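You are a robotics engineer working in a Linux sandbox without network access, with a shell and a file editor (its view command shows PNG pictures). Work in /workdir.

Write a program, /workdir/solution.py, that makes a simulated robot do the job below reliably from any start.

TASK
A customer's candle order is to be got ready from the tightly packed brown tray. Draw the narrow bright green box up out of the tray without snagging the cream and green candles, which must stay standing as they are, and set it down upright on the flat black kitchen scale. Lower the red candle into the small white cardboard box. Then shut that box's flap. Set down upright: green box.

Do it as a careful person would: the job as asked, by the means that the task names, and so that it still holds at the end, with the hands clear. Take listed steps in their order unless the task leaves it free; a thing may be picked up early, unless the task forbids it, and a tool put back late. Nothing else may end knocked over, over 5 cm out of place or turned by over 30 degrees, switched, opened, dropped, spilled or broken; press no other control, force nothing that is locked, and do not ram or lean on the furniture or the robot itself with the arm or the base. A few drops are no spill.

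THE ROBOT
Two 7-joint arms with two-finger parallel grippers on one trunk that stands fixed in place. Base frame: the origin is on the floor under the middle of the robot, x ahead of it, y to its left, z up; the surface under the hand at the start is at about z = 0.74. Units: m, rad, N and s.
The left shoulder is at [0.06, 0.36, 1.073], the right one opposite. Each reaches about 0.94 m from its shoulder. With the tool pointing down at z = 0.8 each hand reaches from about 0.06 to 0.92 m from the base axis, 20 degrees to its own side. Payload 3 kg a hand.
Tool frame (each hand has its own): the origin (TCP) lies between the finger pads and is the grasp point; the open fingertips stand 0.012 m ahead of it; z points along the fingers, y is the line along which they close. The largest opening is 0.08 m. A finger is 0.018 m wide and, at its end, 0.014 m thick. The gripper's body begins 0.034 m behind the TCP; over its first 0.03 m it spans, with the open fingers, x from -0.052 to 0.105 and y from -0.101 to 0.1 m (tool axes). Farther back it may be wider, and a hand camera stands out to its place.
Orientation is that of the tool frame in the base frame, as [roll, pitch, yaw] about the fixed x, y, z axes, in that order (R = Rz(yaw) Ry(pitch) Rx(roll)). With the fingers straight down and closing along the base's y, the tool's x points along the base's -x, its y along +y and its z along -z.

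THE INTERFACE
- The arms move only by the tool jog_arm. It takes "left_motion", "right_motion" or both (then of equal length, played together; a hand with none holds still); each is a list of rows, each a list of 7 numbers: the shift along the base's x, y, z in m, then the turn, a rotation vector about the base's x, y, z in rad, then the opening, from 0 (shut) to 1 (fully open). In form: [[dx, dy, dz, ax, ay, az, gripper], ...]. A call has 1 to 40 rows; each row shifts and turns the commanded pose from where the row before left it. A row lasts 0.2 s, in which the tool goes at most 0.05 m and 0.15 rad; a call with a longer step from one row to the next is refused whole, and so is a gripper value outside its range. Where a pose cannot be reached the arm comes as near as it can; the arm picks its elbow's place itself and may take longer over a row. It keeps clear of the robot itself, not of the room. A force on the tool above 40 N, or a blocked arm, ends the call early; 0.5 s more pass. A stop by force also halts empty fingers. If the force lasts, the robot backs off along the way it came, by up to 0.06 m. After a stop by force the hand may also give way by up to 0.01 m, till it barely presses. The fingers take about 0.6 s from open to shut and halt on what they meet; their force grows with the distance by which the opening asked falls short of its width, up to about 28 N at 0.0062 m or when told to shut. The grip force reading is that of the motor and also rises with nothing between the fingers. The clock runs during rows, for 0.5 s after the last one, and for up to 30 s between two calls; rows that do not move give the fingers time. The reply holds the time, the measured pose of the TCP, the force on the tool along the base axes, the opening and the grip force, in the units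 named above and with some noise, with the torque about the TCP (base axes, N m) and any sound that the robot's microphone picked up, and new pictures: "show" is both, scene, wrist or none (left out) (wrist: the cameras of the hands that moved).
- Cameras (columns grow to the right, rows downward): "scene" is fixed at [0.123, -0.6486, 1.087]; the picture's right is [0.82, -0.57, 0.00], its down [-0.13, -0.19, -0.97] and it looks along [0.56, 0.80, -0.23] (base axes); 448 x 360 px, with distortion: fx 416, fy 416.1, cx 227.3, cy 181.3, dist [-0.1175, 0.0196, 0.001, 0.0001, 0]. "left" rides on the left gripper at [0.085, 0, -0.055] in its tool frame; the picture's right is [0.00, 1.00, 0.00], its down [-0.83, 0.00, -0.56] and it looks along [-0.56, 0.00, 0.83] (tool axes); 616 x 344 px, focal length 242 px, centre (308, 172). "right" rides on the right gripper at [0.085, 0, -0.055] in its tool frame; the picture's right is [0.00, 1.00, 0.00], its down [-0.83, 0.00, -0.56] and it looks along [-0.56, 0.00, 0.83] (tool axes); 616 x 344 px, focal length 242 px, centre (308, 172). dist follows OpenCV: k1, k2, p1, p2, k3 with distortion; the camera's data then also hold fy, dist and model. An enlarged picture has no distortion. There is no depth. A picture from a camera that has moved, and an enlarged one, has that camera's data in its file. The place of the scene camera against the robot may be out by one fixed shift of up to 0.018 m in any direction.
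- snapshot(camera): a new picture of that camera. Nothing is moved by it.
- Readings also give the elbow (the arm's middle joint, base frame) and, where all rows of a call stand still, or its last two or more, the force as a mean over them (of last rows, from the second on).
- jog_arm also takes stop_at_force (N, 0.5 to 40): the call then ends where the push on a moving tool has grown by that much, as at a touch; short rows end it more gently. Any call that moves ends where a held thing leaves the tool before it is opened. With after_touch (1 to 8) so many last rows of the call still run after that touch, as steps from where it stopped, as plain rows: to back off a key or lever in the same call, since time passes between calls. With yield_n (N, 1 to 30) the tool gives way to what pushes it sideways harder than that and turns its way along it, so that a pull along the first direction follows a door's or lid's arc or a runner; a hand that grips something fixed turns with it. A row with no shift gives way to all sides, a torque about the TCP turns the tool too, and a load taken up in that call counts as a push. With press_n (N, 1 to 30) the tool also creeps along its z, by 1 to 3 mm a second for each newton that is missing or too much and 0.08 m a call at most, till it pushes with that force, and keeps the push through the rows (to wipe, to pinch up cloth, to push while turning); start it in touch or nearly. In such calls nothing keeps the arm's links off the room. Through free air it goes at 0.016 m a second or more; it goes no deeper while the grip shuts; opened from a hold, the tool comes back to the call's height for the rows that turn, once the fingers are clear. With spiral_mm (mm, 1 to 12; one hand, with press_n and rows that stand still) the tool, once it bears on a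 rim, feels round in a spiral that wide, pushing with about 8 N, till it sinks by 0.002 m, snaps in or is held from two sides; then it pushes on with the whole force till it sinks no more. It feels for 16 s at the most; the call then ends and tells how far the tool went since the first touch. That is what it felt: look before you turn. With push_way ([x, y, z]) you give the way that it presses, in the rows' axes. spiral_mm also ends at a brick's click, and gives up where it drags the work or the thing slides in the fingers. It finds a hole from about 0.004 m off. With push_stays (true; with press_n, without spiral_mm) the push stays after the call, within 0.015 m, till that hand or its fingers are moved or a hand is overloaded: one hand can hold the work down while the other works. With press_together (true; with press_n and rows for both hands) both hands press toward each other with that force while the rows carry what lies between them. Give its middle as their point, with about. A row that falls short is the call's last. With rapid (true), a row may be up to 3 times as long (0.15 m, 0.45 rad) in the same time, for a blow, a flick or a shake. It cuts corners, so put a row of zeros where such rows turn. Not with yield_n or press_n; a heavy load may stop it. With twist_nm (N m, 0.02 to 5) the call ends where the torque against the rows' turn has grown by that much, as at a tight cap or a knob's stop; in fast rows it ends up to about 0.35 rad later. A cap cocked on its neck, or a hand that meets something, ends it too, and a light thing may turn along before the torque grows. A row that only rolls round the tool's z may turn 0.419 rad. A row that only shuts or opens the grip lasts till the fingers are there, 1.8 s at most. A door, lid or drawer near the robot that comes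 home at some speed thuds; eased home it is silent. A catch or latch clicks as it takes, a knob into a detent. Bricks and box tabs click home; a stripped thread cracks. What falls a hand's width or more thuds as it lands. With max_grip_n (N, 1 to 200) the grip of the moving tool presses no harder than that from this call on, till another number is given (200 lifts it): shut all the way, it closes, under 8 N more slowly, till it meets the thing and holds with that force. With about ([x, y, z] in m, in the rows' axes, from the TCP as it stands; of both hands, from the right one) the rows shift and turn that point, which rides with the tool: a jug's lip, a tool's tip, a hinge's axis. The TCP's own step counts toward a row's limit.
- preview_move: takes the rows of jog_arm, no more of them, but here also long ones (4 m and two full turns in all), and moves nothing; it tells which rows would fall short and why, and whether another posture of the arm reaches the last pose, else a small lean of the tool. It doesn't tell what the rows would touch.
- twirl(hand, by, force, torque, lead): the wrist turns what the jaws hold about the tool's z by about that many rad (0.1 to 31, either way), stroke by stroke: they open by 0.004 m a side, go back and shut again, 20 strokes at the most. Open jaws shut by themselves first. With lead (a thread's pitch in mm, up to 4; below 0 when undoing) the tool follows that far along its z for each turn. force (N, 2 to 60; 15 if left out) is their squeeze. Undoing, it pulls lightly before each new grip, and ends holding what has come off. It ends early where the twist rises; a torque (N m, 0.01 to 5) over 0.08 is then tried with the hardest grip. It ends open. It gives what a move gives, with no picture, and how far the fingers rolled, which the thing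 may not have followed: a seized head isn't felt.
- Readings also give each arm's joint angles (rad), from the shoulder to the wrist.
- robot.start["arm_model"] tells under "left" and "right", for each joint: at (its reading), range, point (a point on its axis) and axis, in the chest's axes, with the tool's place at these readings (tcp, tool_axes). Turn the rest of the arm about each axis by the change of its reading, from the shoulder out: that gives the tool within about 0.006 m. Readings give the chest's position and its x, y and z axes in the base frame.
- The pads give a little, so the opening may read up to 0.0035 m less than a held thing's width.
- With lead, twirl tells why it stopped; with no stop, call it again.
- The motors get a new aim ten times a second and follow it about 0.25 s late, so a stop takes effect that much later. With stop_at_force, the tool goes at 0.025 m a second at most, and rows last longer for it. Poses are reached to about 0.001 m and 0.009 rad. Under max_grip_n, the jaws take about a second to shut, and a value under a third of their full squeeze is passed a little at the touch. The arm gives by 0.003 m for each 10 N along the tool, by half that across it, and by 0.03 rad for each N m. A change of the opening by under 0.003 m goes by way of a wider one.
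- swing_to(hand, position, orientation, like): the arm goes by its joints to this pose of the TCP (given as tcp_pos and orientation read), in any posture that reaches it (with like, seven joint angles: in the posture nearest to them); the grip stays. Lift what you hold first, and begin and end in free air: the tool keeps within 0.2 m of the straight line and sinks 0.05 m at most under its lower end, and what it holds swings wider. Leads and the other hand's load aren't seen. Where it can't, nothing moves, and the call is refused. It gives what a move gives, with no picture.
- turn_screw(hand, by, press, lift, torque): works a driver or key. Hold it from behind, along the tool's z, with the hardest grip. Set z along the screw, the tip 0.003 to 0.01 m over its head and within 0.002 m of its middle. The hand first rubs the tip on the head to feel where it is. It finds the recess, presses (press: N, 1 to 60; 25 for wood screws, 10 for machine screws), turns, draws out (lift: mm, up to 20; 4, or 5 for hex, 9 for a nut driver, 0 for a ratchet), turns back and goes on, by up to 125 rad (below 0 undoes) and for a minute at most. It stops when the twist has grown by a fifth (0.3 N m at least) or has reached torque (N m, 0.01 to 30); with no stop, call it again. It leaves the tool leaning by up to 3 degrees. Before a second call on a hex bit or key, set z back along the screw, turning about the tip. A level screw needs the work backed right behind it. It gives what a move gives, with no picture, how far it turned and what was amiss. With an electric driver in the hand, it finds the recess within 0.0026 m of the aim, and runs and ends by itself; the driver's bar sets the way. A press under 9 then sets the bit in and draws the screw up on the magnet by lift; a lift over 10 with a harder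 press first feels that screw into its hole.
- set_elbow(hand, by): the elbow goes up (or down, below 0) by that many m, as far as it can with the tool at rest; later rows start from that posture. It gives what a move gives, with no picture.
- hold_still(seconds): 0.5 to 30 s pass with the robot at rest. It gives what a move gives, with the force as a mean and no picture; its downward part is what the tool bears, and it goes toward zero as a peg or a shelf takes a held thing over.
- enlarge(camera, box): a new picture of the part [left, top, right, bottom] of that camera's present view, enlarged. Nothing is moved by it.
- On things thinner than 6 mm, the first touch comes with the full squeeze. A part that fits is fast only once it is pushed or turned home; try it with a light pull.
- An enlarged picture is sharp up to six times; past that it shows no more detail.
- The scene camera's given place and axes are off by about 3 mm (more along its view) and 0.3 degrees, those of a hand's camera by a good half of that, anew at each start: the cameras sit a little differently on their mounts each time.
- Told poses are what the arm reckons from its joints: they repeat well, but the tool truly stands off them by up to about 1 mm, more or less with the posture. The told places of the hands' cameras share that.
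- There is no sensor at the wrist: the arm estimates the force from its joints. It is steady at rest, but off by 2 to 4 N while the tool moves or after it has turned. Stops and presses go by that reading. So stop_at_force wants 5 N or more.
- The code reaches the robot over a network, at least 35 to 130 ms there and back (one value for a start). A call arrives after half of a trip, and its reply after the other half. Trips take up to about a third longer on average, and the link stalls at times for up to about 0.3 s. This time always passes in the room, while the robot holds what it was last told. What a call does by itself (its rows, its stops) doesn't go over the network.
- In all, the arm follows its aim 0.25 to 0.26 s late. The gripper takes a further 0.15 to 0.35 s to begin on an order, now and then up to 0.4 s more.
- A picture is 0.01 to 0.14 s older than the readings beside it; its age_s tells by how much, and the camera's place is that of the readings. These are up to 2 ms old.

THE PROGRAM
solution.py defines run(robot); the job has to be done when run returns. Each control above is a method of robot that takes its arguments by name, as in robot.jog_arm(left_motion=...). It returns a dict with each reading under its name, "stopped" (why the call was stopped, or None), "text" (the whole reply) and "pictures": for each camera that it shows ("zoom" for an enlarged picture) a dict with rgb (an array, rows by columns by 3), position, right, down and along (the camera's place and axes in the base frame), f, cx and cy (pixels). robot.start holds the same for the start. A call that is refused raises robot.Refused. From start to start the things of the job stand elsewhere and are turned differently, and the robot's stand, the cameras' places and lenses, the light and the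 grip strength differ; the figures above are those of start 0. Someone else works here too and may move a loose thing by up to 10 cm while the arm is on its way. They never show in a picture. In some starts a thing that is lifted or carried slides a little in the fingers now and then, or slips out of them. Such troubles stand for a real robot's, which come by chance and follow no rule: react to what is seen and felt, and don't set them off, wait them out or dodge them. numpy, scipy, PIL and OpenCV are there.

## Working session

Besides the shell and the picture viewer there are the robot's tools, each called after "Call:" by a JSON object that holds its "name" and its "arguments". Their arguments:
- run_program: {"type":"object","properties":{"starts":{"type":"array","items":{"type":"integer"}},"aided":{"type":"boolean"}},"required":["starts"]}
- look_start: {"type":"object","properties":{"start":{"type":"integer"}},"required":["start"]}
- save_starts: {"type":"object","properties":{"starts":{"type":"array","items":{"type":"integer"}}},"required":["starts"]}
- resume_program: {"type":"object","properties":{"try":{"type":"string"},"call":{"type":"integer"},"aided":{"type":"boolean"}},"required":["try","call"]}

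Start 0 reads:
time: 0.0
left_tcp_pos: [0.567, 0.3385, 1.1029]
left_orientation: [3.141, 0.0, -3.141]
left_wrist_force: [0.0, 0.0, 0.0]
left_ft_torque: [0.0, 0.0, 0.0]
left_opening: 0.0801
left_grip_force: 0.0
left_joint angles: [-0.024, -0.143, 0.065, 2.15, 0.01, 1.134, 0.035]
left_elbow: [0.0959, 0.356, 1.398]
right_tcp_pos: [0.5128, -0.0881, 1.1316]
right_orientation: [-3.142, 0.0, 3.142]
right_wrist_force: [0.0, 0.0, 0.0]
right_ft_torque: [0.0, 0.0, 0.0]
right_opening: 0.0801
right_grip_force: 0.1
right_joint angles: [0.447, -0.098, 0.091, 2.025, 0.009, 1.215, 0.534]
right_elbow: [0.1029, -0.3312, 1.395]
chest position: [-0.0001, -0.0, 1.0729]
chest axes: [[1.0, -0.0002, 0.0], [0.0002, 1.0, 0.0], [0.0, 0.0, 1.0]]
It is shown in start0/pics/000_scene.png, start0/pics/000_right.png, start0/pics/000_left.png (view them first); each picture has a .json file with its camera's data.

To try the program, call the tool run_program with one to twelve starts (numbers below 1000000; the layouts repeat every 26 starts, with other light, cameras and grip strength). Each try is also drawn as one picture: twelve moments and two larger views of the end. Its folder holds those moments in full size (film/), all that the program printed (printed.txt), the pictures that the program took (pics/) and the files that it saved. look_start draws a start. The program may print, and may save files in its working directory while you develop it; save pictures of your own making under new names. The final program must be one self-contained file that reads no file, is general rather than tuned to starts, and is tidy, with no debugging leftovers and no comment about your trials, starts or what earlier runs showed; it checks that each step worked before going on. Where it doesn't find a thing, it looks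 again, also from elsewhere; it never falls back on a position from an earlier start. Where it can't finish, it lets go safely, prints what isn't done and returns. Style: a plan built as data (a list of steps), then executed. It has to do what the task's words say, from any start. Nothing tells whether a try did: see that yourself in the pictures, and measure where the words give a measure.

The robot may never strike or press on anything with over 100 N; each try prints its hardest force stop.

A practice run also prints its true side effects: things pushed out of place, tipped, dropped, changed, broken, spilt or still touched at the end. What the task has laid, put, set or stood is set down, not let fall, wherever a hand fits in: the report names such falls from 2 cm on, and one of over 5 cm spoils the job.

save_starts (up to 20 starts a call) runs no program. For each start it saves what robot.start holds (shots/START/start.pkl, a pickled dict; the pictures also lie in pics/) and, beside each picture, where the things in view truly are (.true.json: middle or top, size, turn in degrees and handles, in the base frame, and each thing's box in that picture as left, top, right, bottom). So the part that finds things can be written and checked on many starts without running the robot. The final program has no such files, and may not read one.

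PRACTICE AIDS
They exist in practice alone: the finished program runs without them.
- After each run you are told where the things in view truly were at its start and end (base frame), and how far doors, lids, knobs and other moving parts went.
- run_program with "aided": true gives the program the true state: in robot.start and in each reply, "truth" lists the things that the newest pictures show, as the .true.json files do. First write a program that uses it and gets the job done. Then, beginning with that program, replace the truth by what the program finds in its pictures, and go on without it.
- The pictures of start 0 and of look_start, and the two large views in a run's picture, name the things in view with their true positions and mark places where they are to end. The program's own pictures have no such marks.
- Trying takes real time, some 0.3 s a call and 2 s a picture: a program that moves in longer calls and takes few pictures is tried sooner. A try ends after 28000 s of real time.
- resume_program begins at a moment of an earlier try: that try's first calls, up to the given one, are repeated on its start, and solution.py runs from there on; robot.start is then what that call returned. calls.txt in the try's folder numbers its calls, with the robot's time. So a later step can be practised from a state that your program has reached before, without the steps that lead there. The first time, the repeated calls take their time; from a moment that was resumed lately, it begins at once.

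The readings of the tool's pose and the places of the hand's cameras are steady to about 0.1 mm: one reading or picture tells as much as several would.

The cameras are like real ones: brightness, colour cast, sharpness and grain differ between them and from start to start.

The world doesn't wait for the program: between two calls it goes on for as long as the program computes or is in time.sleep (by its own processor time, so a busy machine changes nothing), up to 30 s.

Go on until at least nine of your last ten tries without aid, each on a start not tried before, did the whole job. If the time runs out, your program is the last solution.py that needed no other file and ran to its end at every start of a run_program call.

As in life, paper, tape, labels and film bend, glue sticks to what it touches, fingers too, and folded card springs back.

```bash
cd /workdir; ls -laR . | head -50; cat start0/pics/*.json; nproc; free -g; python3 -c "import numpy, scipy, cv2, PIL, sys; print(sys.version, numpy.__version__, scipy.__version__, cv2.__version__, PIL.__version__)"
```

```text
.:
total 16
drwxr-xr-x  4 agent agent 4096 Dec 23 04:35 .
drwxr-xr-x 22 root  root  4096 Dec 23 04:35 ..
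drwxr-xr-x  2 agent agent 4096 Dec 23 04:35 pics
drwxr-xr-x  3 agent agent 4096 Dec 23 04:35 start0

./pics:
total 8
drwxr-xr-x 2 agent agent 4096 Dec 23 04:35 .
drwxr-xr-x 4 agent agent 4096 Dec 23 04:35 ..

./start0:
total 12
drwxr-xr-x 3 agent agent 4096 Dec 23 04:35 .
drwxr-xr-x 4 agent agent 4096 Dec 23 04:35 ..
drwxr-xr-x 2 agent agent 4096 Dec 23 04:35 pics

./start0/pics:
total 960
drwxr-xr-x 2 agent agent   4096 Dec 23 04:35 .
drwxr-xr-x 3 agent agent   4096 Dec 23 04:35 ..
-rw-r--r-- 1 agent agent    194 Jan  1  1970 000_left.json
-rw-r--r-- 1 agent agent 323287 Jan  1  1970 000_left.png
-rw-r--r-- 1 agent agent    196 Jan  1  1970 000_right.json
-rw-r--r-- 1 agent agent 332025 Jan  1  1970 000_right.png
-rw-r--r-- 1 agent agent    274 Jan  1  1970 000_scene.json
-rw-r--r-- 1 agent agent 301037 Jan  1  1970 000_scene.png
{"position": [0.4824, 0.3383, 1.1571], "right": [0.0014, 1.0, -0.0003], "down": [0.8272, -0.0011, 0.562], "along": [0.562, -0.001, -0.8272], "f": 241.9, "cx": 308.0, "cy": 172.0, "age_s": 0.041}{"position": [0.4277, -0.0875, 1.1863], "right": [0.0012, 1.0, -0.0003], "down": [0.8271, -0.0008, 0.5621], "along": [0.5621, -0.001, -0.8271], "f": 241.9, "cx": 308.0, "cy": 172.0, "age_s": 0.04}{"position": [0.123, -0.6486, 1.087], "right": [0.8191, -0.5737, 0.0], "down": [-0.1303, -0.1861, -0.9738], "along": [0.5587, 0.7976, -0.2272], "f": 416.0, "cx": 227.3, "cy": 181.3, "fy": 416.1, "dist": [-0.1175, 0.0196, 0.001, 0.0001, 0], "model": "radial", "age_s": 0.047}2
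               total        used        free      shared  buff/cache   available
Mem:               3           0           3           0           0           3
Swap:              0           0           0
3.13.15 (main, Aug  5 2026, 12:25:43) [GCC 15.3.0] 2.3.5 1.16.1 4.12.0 12.3.0
```

View /workdir/start0/pics/000_scene.png

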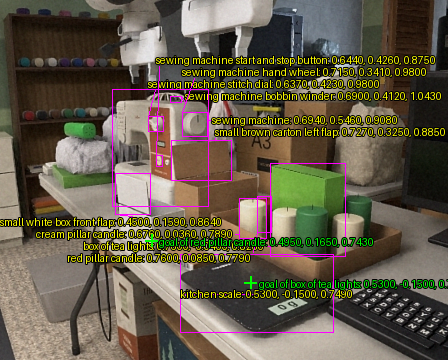

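View /workdir/start0/pics/000_right.png

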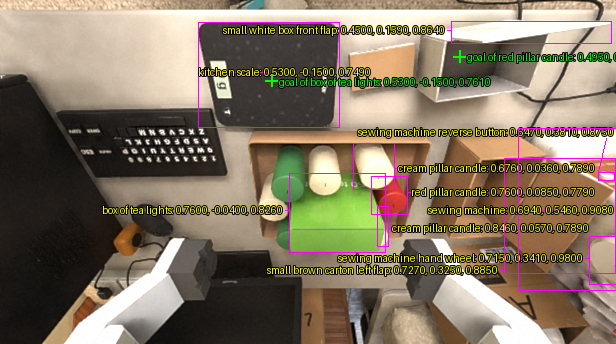

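View /workdir/start0/pics/000_left.png

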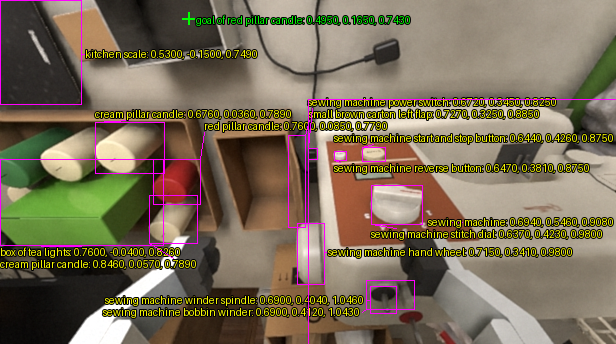

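Call:
{"name": "save_starts", "arguments": {"starts": [0,1,2,3,4,5,6,7,8,9,10,11,12,13,14,15,16,17,18,19]}}

```text
shots/0: start.pkl, pics/000_scene.true.json, pics/000_right.true.json, pics/000_left.true.json
shots/1: start.pkl, pics/000_scene.true.json, pics/000_right.true.json, pics/000_left.true.json
shots/2: start.pkl, pics/000_scene.true.json, pics/000_right.true.json, pics/000_left.true.json
shots/3: start.pkl, pics/000_scene.true.json, pics/000_right.true.json, pics/000_left.true.json
shots/4: start.pkl, pics/000_scene.true.json, pics/000_right.true.json, pics/000_left.true.json
shots/5: start.pkl, pics/000_scene.true.json, pics/000_right.true.json, pics/000_left.true.json
shots/6: start.pkl, pics/000_scene.true.json, pics/000_right.true.json, pics/000_left.true.json
shots/7: start.pkl, pics/000_scene.true.json, pics/000_right.true.json, pics/000_left.true.json
shots/8: start.pkl, pics/000_scene.true.json, pics/000_right.true.json, pics/000_left.true.json
shots/9: start.pkl, pics/000_scene.true.json, pics/000_right.true.json, pics/000_left.true.json
shots/10: start.pkl, pics/000_scene.true.json, pics/000_right.true.json, pics/000_left.true.json
shots/11: start.pkl, pics/000_scene.true.json, pics/000_right.true.json, pics/000_left.true.json
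shots/12: start.pkl, pics/000_scene.true.json, pics/000_right.true.json, pics/000_left.true.json
shots/13: start.pkl, pics/000_scene.true.json, pics/000_right.true.json, pics/000_left.true.json
shots/14: start.pkl, pics/000_scene.true.json, pics/000_right.true.json, pics/000_left.true.json
shots/15: start.pkl, pics/000_scene.true.json, pics/000_right.true.json, pics/000_left.true.json
shots/16: start.pkl, pics/000_scene.true.json, pics/000_right.true.json, pics/000_left.true.json
shots/17: start.pkl, pics/000_scene.true.json, pics/000_right.true.json, pics/000_left.true.json
shots/18: start.pkl, pics/000_scene.true.json, pics/000_right.true.json, pics/000_left.true.json
shots/19: start.pkl, pics/000_scene.true.json, pics/000_right.true.json, pics/000_left.true.json
```

Call:
{"name": "save_starts", "arguments": {"starts": [20,21,22,23,24,25]}}

```text
shots/20: start.pkl, pics/000_scene.true.json, pics/000_right.true.json, pics/000_left.true.json
shots/21: start.pkl, pics/000_scene.true.json, pics/000_right.true.json, pics/000_left.true.json
shots/22: start.pkl, pics/000_scene.true.json, pics/000_right.true.json, pics/000_left.true.json
shots/23: start.pkl, pics/000_scene.true.json, pics/000_right.true.json, pics/000_left.true.json
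shots/24: start.pkl, pics/000_scene.true.json, pics/000_right.true.json, pics/000_left.true.json
shots/25: start.pkl, pics/000_scene.true.json, pics/000_right.true.json, pics/000_left.true.json
```

```bash
cd /workdir; ls -R shots/0; for c in scene right left; do echo; echo $c; cat shots/0/pics/000_$c.true.json; done; python3 -c "
import pickle
d=pickle.load(open('shots/0/start.pkl','rb'))
for k,v in d.items():
    if k=='pictures':
        for c,p in v.items(): print(c,{kk:(vv if kk!='rgb' else vv.shape) for kk,vv in p.items()})
    else: print(k,repr(v))
"
```

```text
shots/0:
pics
start.pkl

shots/0/pics:
000_left.json
000_left.png
000_left.true.json
000_right.json
000_right.png
000_right.true.json
000_scene.json
000_scene.png
000_scene.true.json

scene
{"time_s": 0.0, "things": [{"name": "box of tea lights", "centre": [0.76, -0.04, 0.826], "size": [0.16, 0.06, 0.165], "yaw": -90.0, "tilt": 0, "foot_top_z": [0.744, 0.909], "box": [270, 163, 345, 256]}, {"name": "kitchen scale", "centre": [0.53, -0.15, 0.749], "size": [0.17, 0.22, 0.018], "yaw": 0.0, "tilt": 0, "foot_top_z": [0.74, 0.758], "box": [180, 254, 333, 332]}, {"name": "red pillar candle", "centre": [0.76, 0.085, 0.779], "size": [0.06, 0.06, 0.07], "yaw": -90.0, "tilt": 0, "foot_top_z": [0.744, 0.814], "box": [257, 196, 271, 232]}, {"name": "small white box inside", "top": [0.495, 0.165, 0.743], "size": [0.123, 0.073], "yaw": -82.0}, {"name": "small white box front flap", "centre": [0.45, 0.159, 0.864], "handles": [[0.449, 0.158, 0.898]], "moves": "turns", "axis": [0.14, -0.99, 0.0], "pivot": [0.453, 0.159, 0.83], "now": 92.0, "shut_open": [0.0, 150.0], "box": [115, 173, 150, 214]}, {"name": "cream pillar candle", "centre": [0.676, 0.036, 0.789], "size": [0.06, 0.06, 0.09], "yaw": 117.0, "tilt": 0, "foot_top_z":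 [0.744, 0.834], "box": [239, 198, 266, 238]}, {"name": "cream pillar candle", "centre": [0.846, 0.057, 0.789], "size": [0.06, 0.06, 0.09], "yaw": 40.0, "tilt": 0, "foot_top_z": [0.744, 0.834]}, {"name": "sewing machine winder spindle", "centre": [0.69, 0.404, 1.046], "moves": "turns", "axis": [0.0, 0.0, 1.0], "pivot": [0.69, 0.404, 1.043], "now": -0.0, "shut_open": [0.0, 360.0]}, {"name": "sewing machine bobbin winder", "centre": [0.69, 0.412, 1.043], "handles": [[0.689, 0.423, 1.048]], "moves": "slides", "axis": [0.07, -1.0, 0.0], "now": 0.0, "shut_open": [0.0, 0.012], "box": [170, 96, 181, 102]}, {"name": "sewing machine stitch dial", "centre": [0.637, 0.423, 0.98], "handles": [[0.631, 0.423, 0.98]], "moves": "turns", "axis": [1.0, 0.07, 0.0], "pivot": [0.646, 0.424, 0.98], "now": 0.0, "shut_open": [0.0, 144.0], "box": [148, 116, 163, 131]}, {"name": "sewing machine hand wheel", "centre": [0.715, 0.341, 0.98], "handles": [[0.715, 0.339, 0.98]], "moves": "turns", "axis": [0.07, -1.0, 0.0], "pivot": [0.714, 0.355, 0.98], "now": -0.0, "shut_open": [0.0, 360.0], "box": [182, 112, 207, 136]}, {"name": "sewing machine reverse button", "centre": [0.647, 0.381, 0.875], "handles": [[0.644, 0.381, 0.875]], "moves": "slides", "axis": [1.0, 0.07, 0.0], "now": -0.0, "shut_open": [0.0, 0.003]}, {"name": "sewing machine start and stop button", "centre": [0.644, 0.426, 0.875], "handles": [[0.641, 0.425, 0.875]], "moves": "slides", "axis": [1.0, 0.07, 0.0], "now": -0.0, "shut_open": [0.0, 0.003], "box": [156, 155, 162, 166]}, {"name": "small brown carton left flap", "centre": [0.727, 0.325, 0.885], "handles": [[0.727, 0.333, 0.93]], "moves": "turns", "axis": [-1.0, -0.07, 0.0], "pivot": [0.728, 0.316, 0.841], "now": 100.1, "shut_open": [0.0, 150.0], "box": [171, 140, 231, 180]}, {"name":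 "sewing machine power switch", "centre": [0.672, 0.345, 0.825], "handles": [[0.672, 0.343, 0.825]], "moves": "slides", "axis": [1.0, 0.07, 0.0], "now": 0.0, "shut_open": [0.0, 0.014]}, {"name": "sewing machine", "centre": [0.694, 0.546, 0.908], "size": [0.417, 0.163, 0.335], "yaw": -86.0, "tilt": 0, "foot_top_z": [0.74, 1.075], "box": [112, 89, 208, 206]}]}
right
{"time_s": 0.0, "things": [{"name": "box of tea lights", "centre": [0.76, -0.04, 0.826], "size": [0.16, 0.06, 0.165], "yaw": -90.0, "tilt": 0, "foot_top_z": [0.744, 0.909], "box": [289, 173, 385, 252]}, {"name": "kitchen scale", "centre": [0.53, -0.15, 0.749], "size": [0.17, 0.22, 0.018], "yaw": 0.0, "tilt": 0, "foot_top_z": [0.74, 0.758], "box": [198, 22, 339, 127]}, {"name": "red pillar candle", "centre": [0.76, 0.085, 0.779], "size": [0.06, 0.06, 0.07], "yaw": -90.0, "tilt": 0, "foot_top_z": [0.744, 0.814], "box": [371, 176, 407, 214]}, {"name": "small white box inside", "top": [0.495, 0.165, 0.743], "size": [0.123, 0.073], "yaw": -82.0}, {"name": "small white box front flap", "centre": [0.45, 0.159, 0.864], "handles": [[0.449, 0.158, 0.898]], "moves": "turns", "axis": [0.14, -0.99, 0.0], "pivot": [0.453, 0.159, 0.83], "now": 92.0, "shut_open": [0.0, 150.0], "box": [451, 21, 611, 43]}, {"name": "cream pillar candle", "centre": [0.676, 0.036, 0.789], "size": [0.06, 0.06, 0.09], "yaw": 117.0, "tilt": 0, "foot_top_z": [0.744, 0.834], "box": [353, 143, 394, 189]}, {"name": "cream pillar candle", "centre": [0.846, 0.057, 0.789], "size": [0.06, 0.06, 0.09], "yaw": 40.0, "tilt": 0, "foot_top_z": [0.744, 0.834], "box": [377, 206, 388, 246]}, {"name": "sewing machine winder spindle", "centre": [0.69, 0.404, 1.046], "moves": "turns", "axis": [0.0, 0.0, 1.0], "pivot": [0.69, 0.404, 1.043], "now": -0.0, "shut_open": [0.0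, 360.0]}, {"name": "sewing machine bobbin winder", "centre": [0.69, 0.412, 1.043], "handles": [[0.689, 0.423, 1.048]], "moves": "slides", "axis": [0.07, -1.0, 0.0], "now": 0.0, "shut_open": [0.0, 0.012]}, {"name": "sewing machine stitch dial", "centre": [0.637, 0.423, 0.98], "handles": [[0.631, 0.423, 0.98]], "moves": "turns", "axis": [1.0, 0.07, 0.0], "pivot": [0.646, 0.424, 0.98], "now": 0.0, "shut_open": [0.0, 144.0]}, {"name": "sewing machine hand wheel", "centre": [0.715, 0.341, 0.98], "handles": [[0.715, 0.339, 0.98]], "moves": "turns", "axis": [0.07, -1.0, 0.0], "pivot": [0.714, 0.355, 0.98], "now": -0.0, "shut_open": [0.0, 360.0], "box": [589, 236, 616, 284]}, {"name": "sewing machine reverse button", "centre": [0.647, 0.381, 0.875], "handles": [[0.644, 0.381, 0.875]], "moves": "slides", "axis": [1.0, 0.07, 0.0], "now": -0.0, "shut_open": [0.0, 0.003], "box": [598, 172, 614, 180]}, {"name": "sewing machine start and stop button", "centre": [0.644, 0.426, 0.875], "handles": [[0.641, 0.425, 0.875]], "moves": "slides", "axis": [1.0, 0.07, 0.0], "now": -0.0, "shut_open": [0.0, 0.003]}, {"name": "small brown carton left flap", "centre": [0.727, 0.325, 0.885], "handles": [[0.727, 0.333, 0.93]], "moves": "turns", "axis": [-1.0, -0.07, 0.0], "pivot": [0.728, 0.316, 0.841], "now": 100.1, "shut_open": [0.0, 150.0], "box": [504, 158, 615, 273]}, {"name": "sewing machine power switch", "centre": [0.672, 0.345, 0.825], "handles": [[0.672, 0.343, 0.825]], "moves": "slides", "axis": [1.0, 0.07, 0.0], "now": 0.0, "shut_open": [0.0, 0.014]}, {"name": "sewing machine", "centre": [0.694, 0.546, 0.908], "size": [0.417, 0.163, 0.335], "yaw": -86.0, "tilt": 0, "foot_top_z": [0.74, 1.075], "box": [518, 128, 616, 290]}]}
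left
{"time_s": 0.0, "things": [{"name": "box of tea lights", "centre": [0.76, -0.04, 0.826], "size": [0.16, 0.06, 0.165], "yaw": -90.0, "tilt": 0, "foot_top_z": [0.744, 0.909], "box": [0, 159, 163, 245]}, {"name": "kitchen scale", "centre": [0.53, -0.15, 0.749], "size": [0.17, 0.22, 0.018], "yaw": 0.0, "tilt": 0, "foot_top_z": [0.74, 0.758], "box": [0, 0, 81, 104]}, {"name": "red pillar candle", "centre": [0.76, 0.085, 0.779], "size": [0.06, 0.06, 0.07], "yaw": -90.0, "tilt": 0, "foot_top_z": [0.744, 0.814], "box": [153, 159, 200, 204]}, {"name": "small white box inside", "top": [0.495, 0.165, 0.743], "size": [0.123, 0.073], "yaw": -82.0}, {"name": "small white box front flap", "centre": [0.45, 0.159, 0.864], "handles": [[0.449, 0.158, 0.898]], "moves": "turns", "axis": [0.14, -0.99, 0.0], "pivot": [0.453, 0.159, 0.83], "now": 92.0, "shut_open": [0.0, 150.0]}, {"name": "cream pillar candle", "centre": [0.676, 0.036, 0.789], "size": [0.06, 0.06, 0.09], "yaw": 117.0, "tilt": 0, "foot_top_z": [0.744, 0.834], "box": [95, 122, 164, 173]}, {"name": "cream pillar candle", "centre": [0.846, 0.057, 0.789], "size": [0.06, 0.06, 0.09], "yaw": 40.0, "tilt": 0, "foot_top_z": [0.744, 0.834], "box": [149, 195, 197, 243]}, {"name": "sewing machine winder spindle", "centre": [0.69, 0.404, 1.046], "moves": "turns", "axis": [0.0, 0.0, 1.0], "pivot": [0.69, 0.404, 1.043], "now": -0.0, "shut_open": [0.0, 360.0], "box": [370, 286, 396, 313]}, {"name": "sewing machine bobbin winder", "centre": [0.69, 0.412, 1.043], "handles": [[0.689, 0.423, 1.048]], "moves": "slides", "axis": [0.07, -1.0, 0.0], "now": 0.0, "shut_open": [0.0, 0.012], "box": [366, 280, 414, 309]}, {"name": "sewing machine stitch dial", "centre": [0.637, 0.423, 0.98], "handles": [[0.631, 0.423, 0.98]], "moves": "turns", "axis":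 [1.0, 0.07, 0.0], "pivot": [0.646, 0.424, 0.98], "now": 0.0, "shut_open": [0.0, 144.0], "box": [371, 185, 422, 224]}, {"name": "sewing machine hand wheel", "centre": [0.715, 0.341, 0.98], "handles": [[0.715, 0.339, 0.98]], "moves": "turns", "axis": [0.07, -1.0, 0.0], "pivot": [0.714, 0.355, 0.98], "now": -0.0, "shut_open": [0.0, 360.0], "box": [297, 223, 324, 284]}, {"name": "sewing machine reverse button", "centre": [0.647, 0.381, 0.875], "handles": [[0.644, 0.381, 0.875]], "moves": "slides", "axis": [1.0, 0.07, 0.0], "now": -0.0, "shut_open": [0.0, 0.003], "box": [334, 151, 346, 160]}, {"name": "sewing machine start and stop button", "centre": [0.644, 0.426, 0.875], "handles": [[0.641, 0.425, 0.875]], "moves": "slides", "axis": [1.0, 0.07, 0.0], "now": -0.0, "shut_open": [0.0, 0.003], "box": [362, 147, 385, 161]}, {"name": "small brown carton left flap", "centre": [0.727, 0.325, 0.885], "handles": [[0.727, 0.333, 0.93]], "moves": "turns", "axis": [-1.0, -0.07, 0.0], "pivot": [0.728, 0.316, 0.841], "now": 100.1, "shut_open": [0.0, 150.0], "box": [288, 135, 305, 227]}, {"name": "sewing machine power switch", "centre": [0.672, 0.345, 0.825], "handles": [[0.672, 0.343, 0.825]], "moves": "slides", "axis": [1.0, 0.07, 0.0], "now": 0.0, "shut_open": [0.0, 0.014], "box": [308, 148, 317, 159]}, {"name": "sewing machine", "centre": [0.694, 0.546, 0.908], "size": [0.417, 0.163, 0.335], "yaw": -86.0, "tilt": 0, "foot_top_z": [0.74, 1.075], "box": [308, 99, 616, 344]}]}stopped None
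text 'time: 0.0\nleft_tcp_pos: [0.567, 0.3385, 1.1029]\nleft_orientation: [3.141, 0.0, -3.141]\nleft_wrist_force: [0.0, 0.0, 0.0]\nleft_ft_torque: [0.0, 0.0, 0.0]\nleft_opening: 0.0801\nleft_grip_force: 0.0\nleft_joint angles: [-0.024, -0.143, 0.065, 2.15, 0.01, 1.134, 0.035]\nleft_elbow: [0.0959, 0.356, 1.398]\nright_tcp_pos: [0.5128, -0.0881, 1.1316]\nright_orientation: [-3.142, 0.0, 3.142]\nright_wrist_force: [0.0, 0.0, 0.0]\nright_ft_torque: [0.0, 0.0, 0.0]\nright_opening: 0.0801\nright_grip_force: 0.1\nright_joint angles: [0.447, -0.098, 0.091, 2.025, 0.009, 1.215, 0.534]\nright_elbow: [0.1029, -0.3312, 1.395]\nchest position: [-0.0001, -0.0, 1.0729]\nchest axes: [[1.0, -0.0002, 0.0], [0.0002, 1.0, 0.0], [0.0, 0.0, 1.0]]'
time 0.0
left_tcp_pos [0.567, 0.3385, 1.1029]
left_orientation [3.141, 0.0, -3.141]
left_wrist_force [0.0, 0.0, 0.0]
left_ft_torque [0.0, 0.0, 0.0]
left_opening 0.0801
left_grip_force 0.0
left_joint angles [-0.024, -0.143, 0.065, 2.15, 0.01, 1.134, 0.035]
left_elbow [0.0959, 0.356, 1.398]
right_tcp_pos [0.5128, -0.0881, 1.1316]
right_orientation [-3.142, 0.0, 3.142]
right_wrist_force [0.0, 0.0, 0.0]
right_ft_torque [0.0, 0.0, 0.0]
right_opening 0.0801
right_grip_force 0.1
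right_joint angles [0.447, -0.098, 0.091, 2.025, 0.009, 1.215, 0.534]
right_elbow [0.1029, -0.3312, 1.395]
chest position [-0.0001, -0.0, 1.0729]
chest axes [[1.0, -0.0002, 0.0], [0.0002, 1.0, 0.0], [0.0, 0.0, 1.0]]
scene {'position': array([ 0.123 , -0.6486,  1.087 ]), 'right': array([ 0.8191, -0.5737,  0.    ]), 'down': array([-0.1303, -0.1861, -0.9738]), 'along': array([ 0.5587,  0.7976, -0.2272]), 'f': 416.0, 'cx': 227.3, 'cy': 181.3, 'fy': 416.1, 'dist': array([-1.175e-01,  1.960e-02,  1.000e-03,  1.000e-04,  0.000e+00]), 'model': 'radial', 'age_s': 0.047, 'rgb': (360, 448, 3)}
right {'position': array([ 0.4277, -0.0875,  1.1863]), 'right': array([ 1.2e-03,  1.0e+00, -3.0e-04]), 'down': array([ 8.271e-01, -8.000e-04,  5.621e-01]), 'along': array([ 0.5621, -0.001 , -0.8271]), 'f': 241.9, 'cx': 308.0, 'cy': 172.0, 'age_s': 0.04, 'rgb': (344, 616, 3)}
left {'position': array([0.4824, 0.3383, 1.1571]), 'right': array([ 1.4e-03,  1.0e+00, -3.0e-04]), 'down': array([ 0.8272, -0.0011,  0.562 ]), 'along': array([ 0.562 , -0.001 , -0.8272]), 'f': 241.9, 'cx': 308.0, 'cy': 172.0, 'age_s': 0.041, 'rgb': (344, 616, 3)}
arm_model {'left': {'at': [-0.02496, -0.14364, 0.06423, 2.15077, 0.0103, 1.13446, 0.03403], 'range': [[-2.86234, 2.86234], [-1.72788, 1.72788], [-2.86234, 2.86234], [0.10472, 3.03687], [-2.86234, 2.86234], [-0.57596, 3.12414], [-3.64774, 2.07694]], 'point': [[0.06, 0.36, 0.0], [0.06, 0.36, 0.0], [0.0148, 0.3589, 0.3127], [0.0964, 0.3556, 0.3245], [0.479, 0.3416, 0.2369], [0.479, 0.3416, 0.2369], [0.5669, 0.3386, 0.1299]], 'axis': [[0.0, 0.0, -1.0], [-0.025, 0.9997, 0.0], [0.1431, 0.0036, -0.9897], [0.0386, 0.9992, 0.0092], [-0.9057, 0.0311, 0.4229], [0.0343, 0.9994, -0.0001], [0.0002, 0.0001, 1.0]], 'slides': [False, False, False, False, False, False, False], 'tcp':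 [0.5669, 0.3386, 0.0299], 'tool_axes': [[-1.0, 0.0002, 0.0002], [0.0002, 1.0, -0.0001], [-0.0002, -0.0001, -1.0]]}, 'right': {'at': [0.44663, -0.09687, 0.09111, 2.02406, 0.00908, 1.21423, 0.5339], 'range': [[-2.86234, 2.86234], [-1.72788, 1.72788], [-2.86234, 2.86234], [0.10472, 3.03687], [-2.86234, 2.86234], [-0.57596, 3.12414], [-3.64774, 2.07694]], 'point': [[0.06, -0.36, 0.0], [0.06, -0.36, 0.0], [0.0324, -0.3732, 0.3145], [0.1029, -0.3311, 0.3225], [0.4371, -0.1326, 0.2657], [0.4371, -0.1326, 0.2657], [0.5128, -0.0878, 0.1586]], 'axis': [[0.0, 0.0, 1.0], [-0.432, 0.9019, 0.0], [-0.0872, -0.0418, 0.9953], [-0.5118, 0.859, -0.0088], [0.8065, 0.477, -0.3492], [-0.5091, 0.8607, -0.0003], [0.0, -0.0003, -1.0]], 'slides': [False, False, False, False, False, False, False], 'tcp': [0.5128, -0.0879, 0.0586], 'tool_axes': [[-1.0, -0.0002, 0.0], [-0.0002, 1.0, -0.0003], [0.0, -0.0003, -1.0]]}}
```

```bash
cd /workdir; mkdir -p dev view; cat > dev/common.py <<'E'
import pickle, json, glob, numpy as np, cv2
def load(s): return pickle.load(open(f'/workdir/shots/{s}/start.pkl','rb'))
def truth(s):
    out={}
    for c in ('scene','right','left'):
        try: d=json.load(open(f'/workdir/shots/{s}/pics/000_{c}.true.json'))
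        except FileNotFoundError: continue
        seen={}
        for t in d['things']:
            n=t['name']; k=seen.get(n,0); seen[n]=k+1
            out.setdefault(n if k==0 else f'{n}#{k}',t)
    return out
def save(name,rgb): cv2.imwrite(f'/workdir/view/{name}.png',np.ascontiguousarray(rgb[...,::-1]))
E
python3 - <<'E'
import sys; sys.path.insert(0,'dev')
from common import *
for s in range(26):
    t=truth(s); d=load(s)
    print('---',s,'L',d['left_tcp_pos'],d['left_orientation'],'R',d['right_tcp_pos'],d['right_orientation'],'scene',d['scene']['position'],d['scene']['rgb'].shape,d['right']['rgb'].shape,d['right']['f'])
    for n,v in t.items():
        if n.startswith('sewing machine '): continue
        print('   ',n,{k:vv for k,vv in v.items() if k not in('name','box','tilt','moves','handles','shut_open')})
E
```

```text
Traceback (most recent call last):
  File "<stdin>", line 5, in <module>
KeyError: 'scene'
```

```bash
cd /workdir; python3 - <<'E'
import sys; sys.path.insert(0,'dev')
from common import *
print(load(0).keys())
for s in range(26):
    t=truth(s); d=load(s); p=d['pictures']
    print('---',s,'L',d['left_tcp_pos'],'R',d['right_tcp_pos'],d['right_orientation'],'scene',p['scene']['position'],p['scene']['rgb'].shape,p['right']['rgb'].shape,p['right']['f'])
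    for n,v in t.items():
        if n.startswith('sewing machine') or 'cream' in n: continue
        print('   ',n[:22],' '.join(str(vv) for k,vv in v.items() if k not in('name','box','tilt','moves','handles','shut_open')).replace(', ',','))
E
```

```text
dict_keys(['stopped', 'text', 'time', 'left_tcp_pos', 'left_orientation', 'left_wrist_force', 'left_ft_torque', 'left_opening', 'left_grip_force', 'left_joint angles', 'left_elbow', 'right_tcp_pos', 'right_orientation', 'right_wrist_force', 'right_ft_torque', 'right_opening', 'right_grip_force', 'right_joint angles', 'right_elbow', 'chest position', 'chest axes', 'pictures', 'arm_model'])
--- 0 L [0.567, 0.3385, 1.1029] R [0.5128, -0.0881, 1.1316] [-3.142, 0.0, 3.142] scene [ 0.123  -0.6486  1.087 ] (360, 448, 3) (344, 616, 3) 241.9
    box of tea lights [0.76,-0.04,0.826] [0.16,0.06,0.165] -90.0 [0.744,0.909]
    kitchen scale [0.53,-0.15,0.749] [0.17,0.22,0.018] 0.0 [0.74,0.758]
    red pillar candle [0.76,0.085,0.779] [0.06,0.06,0.07] -90.0 [0.744,0.814]
    small white box inside [0.495,0.165,0.743] [0.123,0.073] -82.0
    small white box front  [0.45,0.159,0.864] [0.14,-0.99,0.0] [0.453,0.159,0.83] 92.0
    small brown carton lef [0.727,0.325,0.885] [-1.0,-0.07,0.0] [0.728,0.316,0.841] 100.1
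--- 1 L [0.5103, 0.2113, 1.1085] R [0.5045, -0.2082, 1.1401] [3.142, 0.0, -3.142] scene [0.0588 0.5912 1.2056] (360, 448, 3) (344, 616, 3) 241.9
    box of tea lights [0.71,-0.14,0.826] [0.16,0.06,0.165] -90.0 [0.744,0.909]
    kitchen scale [0.48,-0.25,0.749] [0.17,0.22,0.018] 0.0 [0.74,0.758]
    red pillar candle [0.71,-0.015,0.779] [0.06,0.06,0.07] -90.0 [0.744,0.814]
    small white box inside [0.445,0.065,0.743] [0.123,0.073] -82.0
    small white box front  [0.4,0.059,0.864] [0.14,-0.99,0.0] [0.403,0.059,0.83] 92.0
    small brown carton lef [0.677,0.225,0.885] [-1.0,-0.07,0.0] [0.678,0.216,0.841] 100.1
--- 2 L [0.5263, 0.2704, 1.1214] R [0.5689, -0.2555, 1.1121] [3.14, 0.0, 3.14] scene [ 0.1332 -0.7426  1.1312] (360, 448, 3) (344, 616, 3) 241.9
    box of tea lights [0.71,-0.09,0.826] [0.16,0.06,0.165] -90.0 [0.744,0.909]
    kitchen scale [0.48,-0.2,0.749] [0.17,0.22,0.018] 0.0 [0.74,0.758]
    red pillar candle [0.71,0.035,0.779] [0.06,0.06,0.07] -90.0 [0.744,0.814]
    small white box inside [0.445,0.115,0.743] [0.123,0.073] -82.0
    small white box front  [0.4,0.109,0.864] [0.14,-0.99,0.0] [0.403,0.109,0.83] 92.0
    small brown carton lef [0.677,0.275,0.885] [-1.0,-0.07,0.0] [0.678,0.266,0.841] 100.1
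    green pillar candle [0.642,-0.174,0.799] [0.06,0.06,0.11] -90.0 [0.744,0.854]
--- 3 L [0.5856, 0.3425, 1.0679] R [0.544, -0.1685, 1.0539] [-3.14, -0.002, 3.141] scene [0.0842 0.6512 1.1782] (360, 448, 3) (344, 616, 3) 241.9
    box of tea lights [0.76,-0.09,0.826] [0.16,0.06,0.165] -90.0 [0.744,0.909]
    kitchen scale [0.53,-0.2,0.749] [0.17,0.22,0.018] 0.0 [0.74,0.758]
    red pillar candle [0.76,0.035,0.779] [0.06,0.06,0.07] -90.0 [0.744,0.814]
    small white box inside [0.495,0.115,0.743] [0.123,0.073] -82.0
    small white box front  [0.45,0.109,0.864] [0.14,-0.99,0.0] [0.453,0.109,0.83] 92.0
    small brown carton lef [0.727,0.275,0.885] [-1.0,-0.07,0.0] [0.728,0.266,0.841] 100.1
--- 4 L [0.4957, 0.325, 1.1074] R [0.5828, -0.1646, 1.0377] [-3.141, 0.0, 3.14] scene [1.1026 0.5542 1.2358] (360, 448, 3) (344, 616, 3) 241.9
    box of tea lights [0.76,-0.04,0.826] [0.16,0.06,0.165] -90.0 [0.744,0.909]
    kitchen scale [0.53,-0.15,0.749] [0.17,0.22,0.018] 0.0 [0.74,0.758]
    red pillar candle [0.76,0.085,0.779] [0.06,0.06,0.07] -90.0 [0.744,0.814]
    small white box inside [0.495,0.165,0.743] [0.123,0.073] -82.0
    small white box front  [0.45,0.159,0.864] [0.14,-0.99,0.0] [0.453,0.159,0.83] 92.0
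    green pillar candle [0.692,-0.124,0.799] [0.06,0.06,0.11] -90.0 [0.744,0.854]
    kitchen scale tare but [0.585,-0.236,0.759] [0.0,0.0,-1.0] -0.0
--- 5 L [0.488, 0.3659, 1.1344] R [0.5386, -0.1155, 1.0772] [3.141, 0.0, 3.14] scene [1.1736 0.3904 1.2499] (360, 448, 3) (344, 616, 3) 241.9
    box of tea lights [0.71,-0.04,0.826] [0.16,0.06,0.165] -90.0 [0.744,0.909]
    kitchen scale [0.48,-0.15,0.749] [0.17,0.22,0.018] 0.0 [0.74,0.758]
    red pillar candle [0.71,0.085,0.779] [0.06,0.06,0.07] -90.0 [0.744,0.814]
    small white box inside [0.445,0.165,0.743] [0.123,0.073] -82.0
    small white box front  [0.4,0.159,0.864] [0.14,-0.99,0.0] [0.403,0.159,0.83] 92.0
    green pillar candle [0.642,-0.124,0.799] [0.06,0.06,0.11] -90.0 [0.744,0.854]
    small brown carton lef [0.677,0.325,0.885] [-1.0,-0.07,0.0] [0.678,0.316,0.841] 100.1
--- 6 L [0.5661, 0.3357, 1.071] R [0.6034, -0.2279, 1.1095] [3.141, -0.002, 3.141] scene [0.2256 0.7266 1.2453] (360, 448, 3) (344, 616, 3) 241.9
    box of tea lights [0.71,-0.09,0.826] [0.16,0.06,0.165] -90.0 [0.744,0.909]
    kitchen scale [0.48,-0.2,0.749] [0.17,0.22,0.018] 0.0 [0.74,0.758]
    red pillar candle [0.71,0.035,0.779] [0.06,0.06,0.07] -90.0 [0.744,0.814]
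    small white box front  [0.4,0.109,0.864] [0.14,-0.99,0.0] [0.403,0.109,0.83] 92.0
    small brown carton lef [0.677,0.275,0.885] [-1.0,-0.07,0.0] [0.678,0.266,0.841] 100.1
    green pillar candle [0.642,-0.174,0.799] [0.06,0.06,0.11] -90.0 [0.744,0.854]
--- 7 L [0.5064, 0.2548, 1.1361] R [0.5272, -0.1855, 1.0912] [3.141, 0.0, 3.142] scene [0.2783 0.721  1.2544] (360, 448, 3) (344, 616, 3) 241.9
    box of tea lights [0.76,-0.04,0.826] [0.16,0.06,0.165] -90.0 [0.744,0.909]
    kitchen scale [0.53,-0.15,0.749] [0.17,0.22,0.018] 0.0 [0.74,0.758]
    red pillar candle [0.76,0.085,0.779] [0.06,0.06,0.07] -90.0 [0.744,0.814]
    small white box inside [0.495,0.165,0.743] [0.123,0.073] -82.0
    small white box front  [0.45,0.159,0.864] [0.14,-0.99,0.0] [0.453,0.159,0.83] 92.0
    kitchen scale tare but [0.585,-0.236,0.759] [0.0,0.0,-1.0] -0.0
    green pillar candle [0.692,-0.124,0.799] [0.06,0.06,0.11] -90.0 [0.744,0.854]
    small brown carton lef [0.727,0.325,0.885] [-1.0,-0.07,0.0] [0.728,0.316,0.841] 100.1
--- 8 L [0.4711, 0.3521, 1.1356] R [0.5251, -0.119, 1.0692] [-3.142, 0.0, -3.14] scene [1.1777 0.3796 1.1617] (360, 448, 3) (344, 616, 3) 241.9
    box of tea lights [0.71,-0.04,0.826] [0.16,0.06,0.165] -90.0 [0.744,0.909]
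    kitchen scale [0.48,-0.15,0.749] [0.17,0.22,0.018] 0.0 [0.74,0.758]
    red pillar candle [0.71,0.085,0.779] [0.06,0.06,0.07] -90.0 [0.744,0.814]
    small white box inside [0.445,0.165,0.743] [0.123,0.073] -82.0
    small white box front  [0.4,0.159,0.864] [0.14,-0.99,0.0] [0.403,0.159,0.83] 92.0
    green pillar candle [0.642,-0.124,0.799] [0.06,0.06,0.11] -90.0 [0.744,0.854]
    small brown carton lef [0.677,0.325,0.885] [-1.0,-0.07,0.0] [0.678,0.316,0.841] 100.1
--- 9 L [0.5197, 0.1969, 1.0662] R [0.5555, -0.2208, 1.1333] [-3.141, 0.0, -3.142] scene [0.0881 0.5657 1.224 ] (360, 448, 3) (344, 616, 3) 241.9
    box of tea lights [0.76,-0.14,0.826] [0.16,0.06,0.165] -90.0 [0.744,0.909]
    kitchen scale [0.53,-0.25,0.749] [0.17,0.22,0.018] 0.0 [0.74,0.758]
    red pillar candle [0.76,-0.015,0.779] [0.06,0.06,0.07] -90.0 [0.744,0.814]
    small white box inside [0.495,0.065,0.743] [0.123,0.073] -82.0
    small white box front  [0.45,0.059,0.864] [0.14,-0.99,0.0] [0.453,0.059,0.83] 92.0
    small brown carton lef [0.727,0.225,0.885] [-1.0,-0.07,0.0] [0.728,0.216,0.841] 100.1
    small white box [0.495,0.065,0.782] [0.135,0.085,0.085] -82.0 [0.74,0.825]
--- 10 L [0.4577, 0.2364, 1.0377] R [0.6099, -0.1825, 1.0605] [3.142, 0.0, 3.141] scene [1.2197 0.2752 1.2594] (360, 448, 3) (344, 616, 3) 241.9
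    box of tea lights [0.76,-0.09,0.826] [0.16,0.06,0.165] -90.0 [0.744,0.909]
    kitchen scale [0.53,-0.2,0.749] [0.17,0.22,0.018] 0.0 [0.74,0.758]
    red pillar candle [0.76,0.035,0.779] [0.06,0.06,0.07] -90.0 [0.744,0.814]
    small white box inside [0.495,0.115,0.743] [0.123,0.073] -82.0
    small white box front  [0.45,0.109,0.864] [0.14,-0.99,0.0] [0.453,0.109,0.83] 92.0
    green pillar candle [0.692,-0.174,0.799] [0.06,0.06,0.11] -90.0 [0.744,0.854]
    small white box [0.495,0.115,0.782] [0.135,0.085,0.085] -82.0 [0.74,0.825]
--- 11 L [0.519, 0.2799, 1.1133] R [0.4047, -0.5988, 1.042] [3.14, -0.002, 3.14] scene [1.4353 0.6785 1.4015] (360, 448, 3) (344, 616, 3) 241.9
    box of tea lights [0.81,-0.04,0.826] [0.16,0.06,0.165] -90.0 [0.744,0.909]
    kitchen scale [0.58,-0.15,0.749] [0.17,0.22,0.018] 0.0 [0.74,0.758]
    red pillar candle [0.81,0.085,0.779] [0.06,0.06,0.07] -90.0 [0.744,0.814]
    small white box inside [0.545,0.165,0.743] [0.123,0.073] -82.0
    small white box front  [0.5,0.159,0.864] [0.14,-0.99,0.0] [0.503,0.159,0.83] 92.0
    computer tower power b [0.567,-0.666,0.92] [1.0,0.02,0.0] -0.0
    small brown carton lef [0.777,0.325,0.885] [-1.0,-0.07,0.0] [0.778,0.316,0.841] 100.1
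    small white box [0.545,0.165,0.782] [0.135,0.085,0.085] -82.0 [0.74,0.825]
--- 12 L [0.6001, 0.3104, 1.0677] R [0.5016, -0.1242, 1.1203] [3.142, 0.0, 3.14] scene [0.0701 0.6938 1.162 ] (360, 448, 3) (344, 616, 3) 241.9
    box of tea lights [0.71,-0.04,0.826] [0.16,0.06,0.165] -90.0 [0.744,0.909]
    kitchen scale [0.48,-0.15,0.749] [0.17,0.22,0.018] 0.0 [0.74,0.758]
    red pillar candle [0.71,0.085,0.779] [0.06,0.06,0.07] -90.0 [0.744,0.814]
    small white box inside [0.445,0.165,0.743] [0.123,0.073] -82.0
    small white box front  [0.4,0.159,0.864] [0.14,-0.99,0.0] [0.403,0.159,0.83] 92.0
    small brown carton lef [0.677,0.325,0.885] [-1.0,-0.07,0.0] [0.678,0.316,0.841] 100.1
--- 13 L [0.5568, 0.2962, 1.1042] R [0.5344, -0.1592, 1.0896] [-3.141, 0.0, 3.14] scene [1.1875 0.3331 1.2313] (360, 448, 3) (344, 616, 3) 241.9
    box of tea lights [0.71,-0.04,0.826] [0.16,0.06,0.165] -90.0 [0.744,0.909]
    kitchen scale [0.48,-0.15,0.749] [0.17,0.22,0.018] 0.0 [0.74,0.758]
    red pillar candle [0.71,0.085,0.779] [0.06,0.06,0.07] -90.0 [0.744,0.814]
    small white box inside [0.445,0.165,0.743] [0.123,0.073] -82.0
    small white box front  [0.4,0.159,0.864] [0.14,-0.99,0.0] [0.403,0.159,0.83] 92.0
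    small brown carton lef [0.677,0.325,0.885] [-1.0,-0.07,0.0] [0.678,0.316,0.841] 100.1
    green pillar candle [0.642,-0.124,0.799] [0.06,0.06,0.11] -90.0 [0.744,0.854]
--- 14 L [0.5197, 0.2735, 1.0917] R [0.6399, -0.0953, 1.1155] [-3.141, 0.0, 3.142] scene [0.2812 0.7141 1.2661] (360, 448, 3) (344, 616, 3) 241.9
    box of tea lights [0.76,-0.04,0.826] [0.16,0.06,0.165] -90.0 [0.744,0.909]
    kitchen scale [0.53,-0.15,0.749] [0.17,0.22,0.018] 0.0 [0.74,0.758]
    red pillar candle [0.76,0.085,0.779] [0.06,0.06,0.07] -90.0 [0.744,0.814]
    small white box inside [0.495,0.165,0.743] [0.123,0.073] -82.0
    small white box front  [0.45,0.159,0.864] [0.14,-0.99,0.0] [0.453,0.159,0.83] 92.0
    small brown carton lef [0.727,0.325,0.885] [-1.0,-0.07,0.0] [0.728,0.316,0.841] 100.1
    green pillar candle [0.692,-0.124,0.799] [0.06,0.06,0.11] -90.0 [0.744,0.854]
--- 15 L [0.6182, 0.323, 1.0518] R [0.5651, -0.2475, 1.1282] [3.141, 0.0, 3.141] scene [0.1182 0.6475 1.2331] (360, 448, 3) (344, 616, 3) 241.9
    box of tea lights [0.76,-0.09,0.826] [0.16,0.06,0.165] -90.0 [0.744,0.909]
    kitchen scale [0.53,-0.2,0.749] [0.17,0.22,0.018] 0.0 [0.74,0.758]
    red pillar candle [0.76,0.035,0.779] [0.06,0.06,0.07] -90.0 [0.744,0.814]
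    small white box front  [0.45,0.109,0.864] [0.14,-0.99,0.0] [0.453,0.109,0.83] 92.0
    small brown carton lef [0.727,0.275,0.885] [-1.0,-0.07,0.0] [0.728,0.266,0.841] 100.1
--- 16 L [0.5091, 0.3921, 1.0826] R [0.502, -0.1562, 1.1046] [3.141, 0.0, 3.141] scene [0.0335 0.6689 1.2394] (360, 448, 3) (344, 616, 3) 241.9
    box of tea lights [0.71,-0.04,0.826] [0.16,0.06,0.165] -90.0 [0.744,0.909]
    kitchen scale [0.48,-0.15,0.749] [0.17,0.22,0.018] 0.0 [0.74,0.758]
    red pillar candle [0.71,0.085,0.779] [0.06,0.06,0.07] -90.0 [0.744,0.814]
    small white box inside [0.445,0.165,0.743] [0.123,0.073] -82.0
    small white box front  [0.4,0.159,0.864] [0.14,-0.99,0.0] [0.403,0.159,0.83] 92.0
    small brown carton lef [0.677,0.325,0.885] [-1.0,-0.07,0.0] [0.678,0.316,0.841] 100.1
--- 17 L [0.5338, 0.2601, 1.036] R [0.6313, -0.2302, 1.1363] [3.142, 0.0, 3.14] scene [ 0.1197 -0.747   1.089 ] (360, 448, 3) (344, 616, 3) 241.9
    box of tea lights [0.76,-0.14,0.826] [0.16,0.06,0.165] -90.0 [0.744,0.909]
    kitchen scale [0.53,-0.25,0.749] [0.17,0.22,0.018] 0.0 [0.74,0.758]
    red pillar candle [0.76,-0.015,0.779] [0.06,0.06,0.07] -90.0 [0.744,0.814]
    small white box inside [0.495,0.065,0.743] [0.123,0.073] -82.0
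    small white box front  [0.45,0.059,0.864] [0.14,-0.99,0.0] [0.453,0.059,0.83] 92.0
    small brown carton lef [0.727,0.225,0.885] [-1.0,-0.07,0.0] [0.728,0.216,0.841] 100.1
--- 18 L [0.5188, 0.3092, 1.0555] R [0.5699, -0.1731, 1.1154] [-3.14, 0.0, 3.14] scene [0.0548 0.6313 1.2298] (360, 448, 3) (344, 616, 3) 241.9
    box of tea lights [0.71,-0.09,0.826] [0.16,0.06,0.165] -90.0 [0.744,0.909]
    kitchen scale [0.48,-0.2,0.749] [0.17,0.22,0.018] 0.0 [0.74,0.758]
    red pillar candle [0.71,0.035,0.779] [0.06,0.06,0.07] -90.0 [0.744,0.814]
    small white box inside [0.445,0.115,0.743] [0.123,0.073] -82.0
    small white box front  [0.4,0.109,0.864] [0.14,-0.99,0.0] [0.403,0.109,0.83] 92.0
    small brown carton lef [0.677,0.275,0.885] [-1.0,-0.07,0.0] [0.678,0.266,0.841] 100.1
    green pillar candle [0.642,-0.174,0.799] [0.06,0.06,0.11] -90.0 [0.744,0.854]
--- 19 L [0.6489, 0.2595, 1.0924] R [0.5048, -0.1324, 1.0903] [3.141, 0.0, -3.141] scene [0.2641 0.712  1.224 ] (360, 448, 3) (344, 616, 3) 241.9
    box of tea lights [0.71,-0.09,0.826] [0.16,0.06,0.165] -90.0 [0.744,0.909]
    kitchen scale [0.48,-0.2,0.749] [0.17,0.22,0.018] 0.0 [0.74,0.758]
    red pillar candle [0.71,0.035,0.779] [0.06,0.06,0.07] -90.0 [0.744,0.814]
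    small white box inside [0.445,0.115,0.743] [0.123,0.073] -82.0
    small white box front  [0.4,0.109,0.864] [0.14,-0.99,0.0] [0.403,0.109,0.83] 92.0
    small brown carton lef [0.677,0.275,0.885] [-1.0,-0.07,0.0] [0.678,0.266,0.841] 100.1
--- 20 L [0.6162, 0.2771, 1.0566] R [0.522, -0.1522, 1.1157] [3.141, 0.0, -3.141] scene [0.2721 0.7078 1.2144] (360, 448, 3) (344, 616, 3) 241.9
    box of tea lights [0.76,-0.09,0.826] [0.16,0.06,0.165] -90.0 [0.744,0.909]
    kitchen scale [0.53,-0.2,0.749] [0.17,0.22,0.018] 0.0 [0.74,0.758]
    red pillar candle [0.76,0.035,0.779] [0.06,0.06,0.07] -90.0 [0.744,0.814]
    small white box inside [0.495,0.115,0.743] [0.123,0.073] -82.0
    small white box front  [0.45,0.109,0.864] [0.14,-0.99,0.0] [0.453,0.109,0.83] 92.0
    small brown carton lef [0.727,0.275,0.885] [-1.0,-0.07,0.0] [0.728,0.266,0.841] 100.1
--- 21 L [0.6105, 0.2389, 1.0921] R [0.5531, -0.2377, 1.0463] [3.141, 0.0, 3.142] scene [0.0504 0.5919 1.2063] (360, 448, 3) (344, 616, 3) 241.9
    box of tea lights [0.71,-0.14,0.826] [0.16,0.06,0.165] -90.0 [0.744,0.909]
    kitchen scale [0.48,-0.25,0.749] [0.17,0.22,0.018] 0.0 [0.74,0.758]
    red pillar candle [0.71,-0.015,0.779] [0.06,0.06,0.07] -90.0 [0.744,0.814]
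    small white box front  [0.4,0.059,0.864] [0.14,-0.99,0.0] [0.403,0.059,0.83] 92.0
    small brown carton lef [0.677,0.225,0.885] [-1.0,-0.07,0.0] [0.678,0.216,0.841] 100.1
    green pillar candle [0.642,-0.224,0.799] [0.06,0.06,0.11] -90.0 [0.744,0.854]
--- 22 L [0.5242, 0.2825, 1.0628] R [0.5658, -0.1808, 1.0678] [3.141, 0.0, 3.141] scene [ 0.1583 -0.7407  1.1455] (360, 448, 3) (344, 616, 3) 241.9
    box of tea lights [0.71,-0.09,0.826] [0.16,0.06,0.165] -90.0 [0.744,0.909]
    kitchen scale [0.48,-0.2,0.749] [0.17,0.22,0.018] 0.0 [0.74,0.758]
    red pillar candle [0.71,0.035,0.779] [0.06,0.06,0.07] -90.0 [0.744,0.814]
    small white box inside [0.445,0.115,0.743] [0.123,0.073] -82.0
    small white box front  [0.4,0.109,0.864] [0.14,-0.99,0.0] [0.403,0.109,0.83] 92.0
    small brown carton lef [0.677,0.275,0.885] [-1.0,-0.07,0.0] [0.678,0.266,0.841] 100.1
    green pillar candle [0.642,-0.174,0.799] [0.06,0.06,0.11] -90.0 [0.744,0.854]
--- 23 L [0.6357, 0.2854, 1.0914] R [0.5959, -0.2527, 1.0587] [3.14, 0.002, 3.14] scene [0.0604 0.5962 1.2175] (360, 448, 3) (344, 616, 3) 241.9
    box of tea lights [0.76,-0.09,0.826] [0.16,0.06,0.165] -90.0 [0.744,0.909]
    kitchen scale [0.53,-0.2,0.749] [0.17,0.22,0.018] 0.0 [0.74,0.758]
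    red pillar candle [0.76,0.035,0.779] [0.06,0.06,0.07] -90.0 [0.744,0.814]
    small white box front  [0.45,0.109,0.864] [0.14,-0.99,0.0] [0.453,0.109,0.83] 92.0
    small brown carton lef [0.727,0.275,0.885] [-1.0,-0.07,0.0] [0.728,0.266,0.841] 100.1
    green pillar candle [0.692,-0.174,0.799] [0.06,0.06,0.11] -90.0 [0.744,0.854]
--- 24 L [0.4877, 0.3167, 1.1327] R [0.5084, -0.2006, 1.0927] [3.141, 0.0, 3.142] scene [0.2768 0.0819 1.7323] (360, 448, 3) (344, 616, 3) 241.9
    box of tea lights [0.71,-0.09,0.826] [0.16,0.06,0.165] -90.0 [0.744,0.909]
    kitchen scale [0.48,-0.2,0.749] [0.17,0.22,0.018] 0.0 [0.74,0.758]
    red pillar candle [0.71,0.035,0.779] [0.06,0.06,0.07] -90.0 [0.744,0.814]
    small white box inside [0.445,0.115,0.743] [0.123,0.073] -82.0
    small white box front  [0.4,0.109,0.864] [0.14,-0.99,0.0] [0.403,0.109,0.83] 92.0
    small brown carton lef [0.677,0.275,0.885] [-1.0,-0.07,0.0] [0.678,0.266,0.841] 100.1
    green pillar candle [0.642,-0.174,0.799] [0.06,0.06,0.11] -90.0 [0.744,0.854]
--- 25 L [0.5556, 0.4207, 1.1109] R [0.5529, -0.1655, 1.0592] [3.14, 0.0, 3.141] scene [-0.0374  1.0346  1.3866] (360, 448, 3) (344, 616, 3) 241.9
    box of tea lights [0.71,-0.04,0.826] [0.16,0.06,0.165] -90.0 [0.744,0.909]
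    kitchen scale [0.48,-0.15,0.749] [0.17,0.22,0.018] 0.0 [0.74,0.758]
    red pillar candle [0.71,0.085,0.779] [0.06,0.06,0.07] -90.0 [0.744,0.814]
    small white box front  [0.4,0.159,0.864] [0.14,-0.99,0.0] [0.403,0.159,0.83] 92.0
    small brown carton lef [0.677,0.325,0.885] [-1.0,-0.07,0.0] [0.678,0.316,0.841] 100.1
    green pillar candle [0.642,-0.124,0.799] [0.06,0.06,0.11] -90.0 [0.744,0.854]
```

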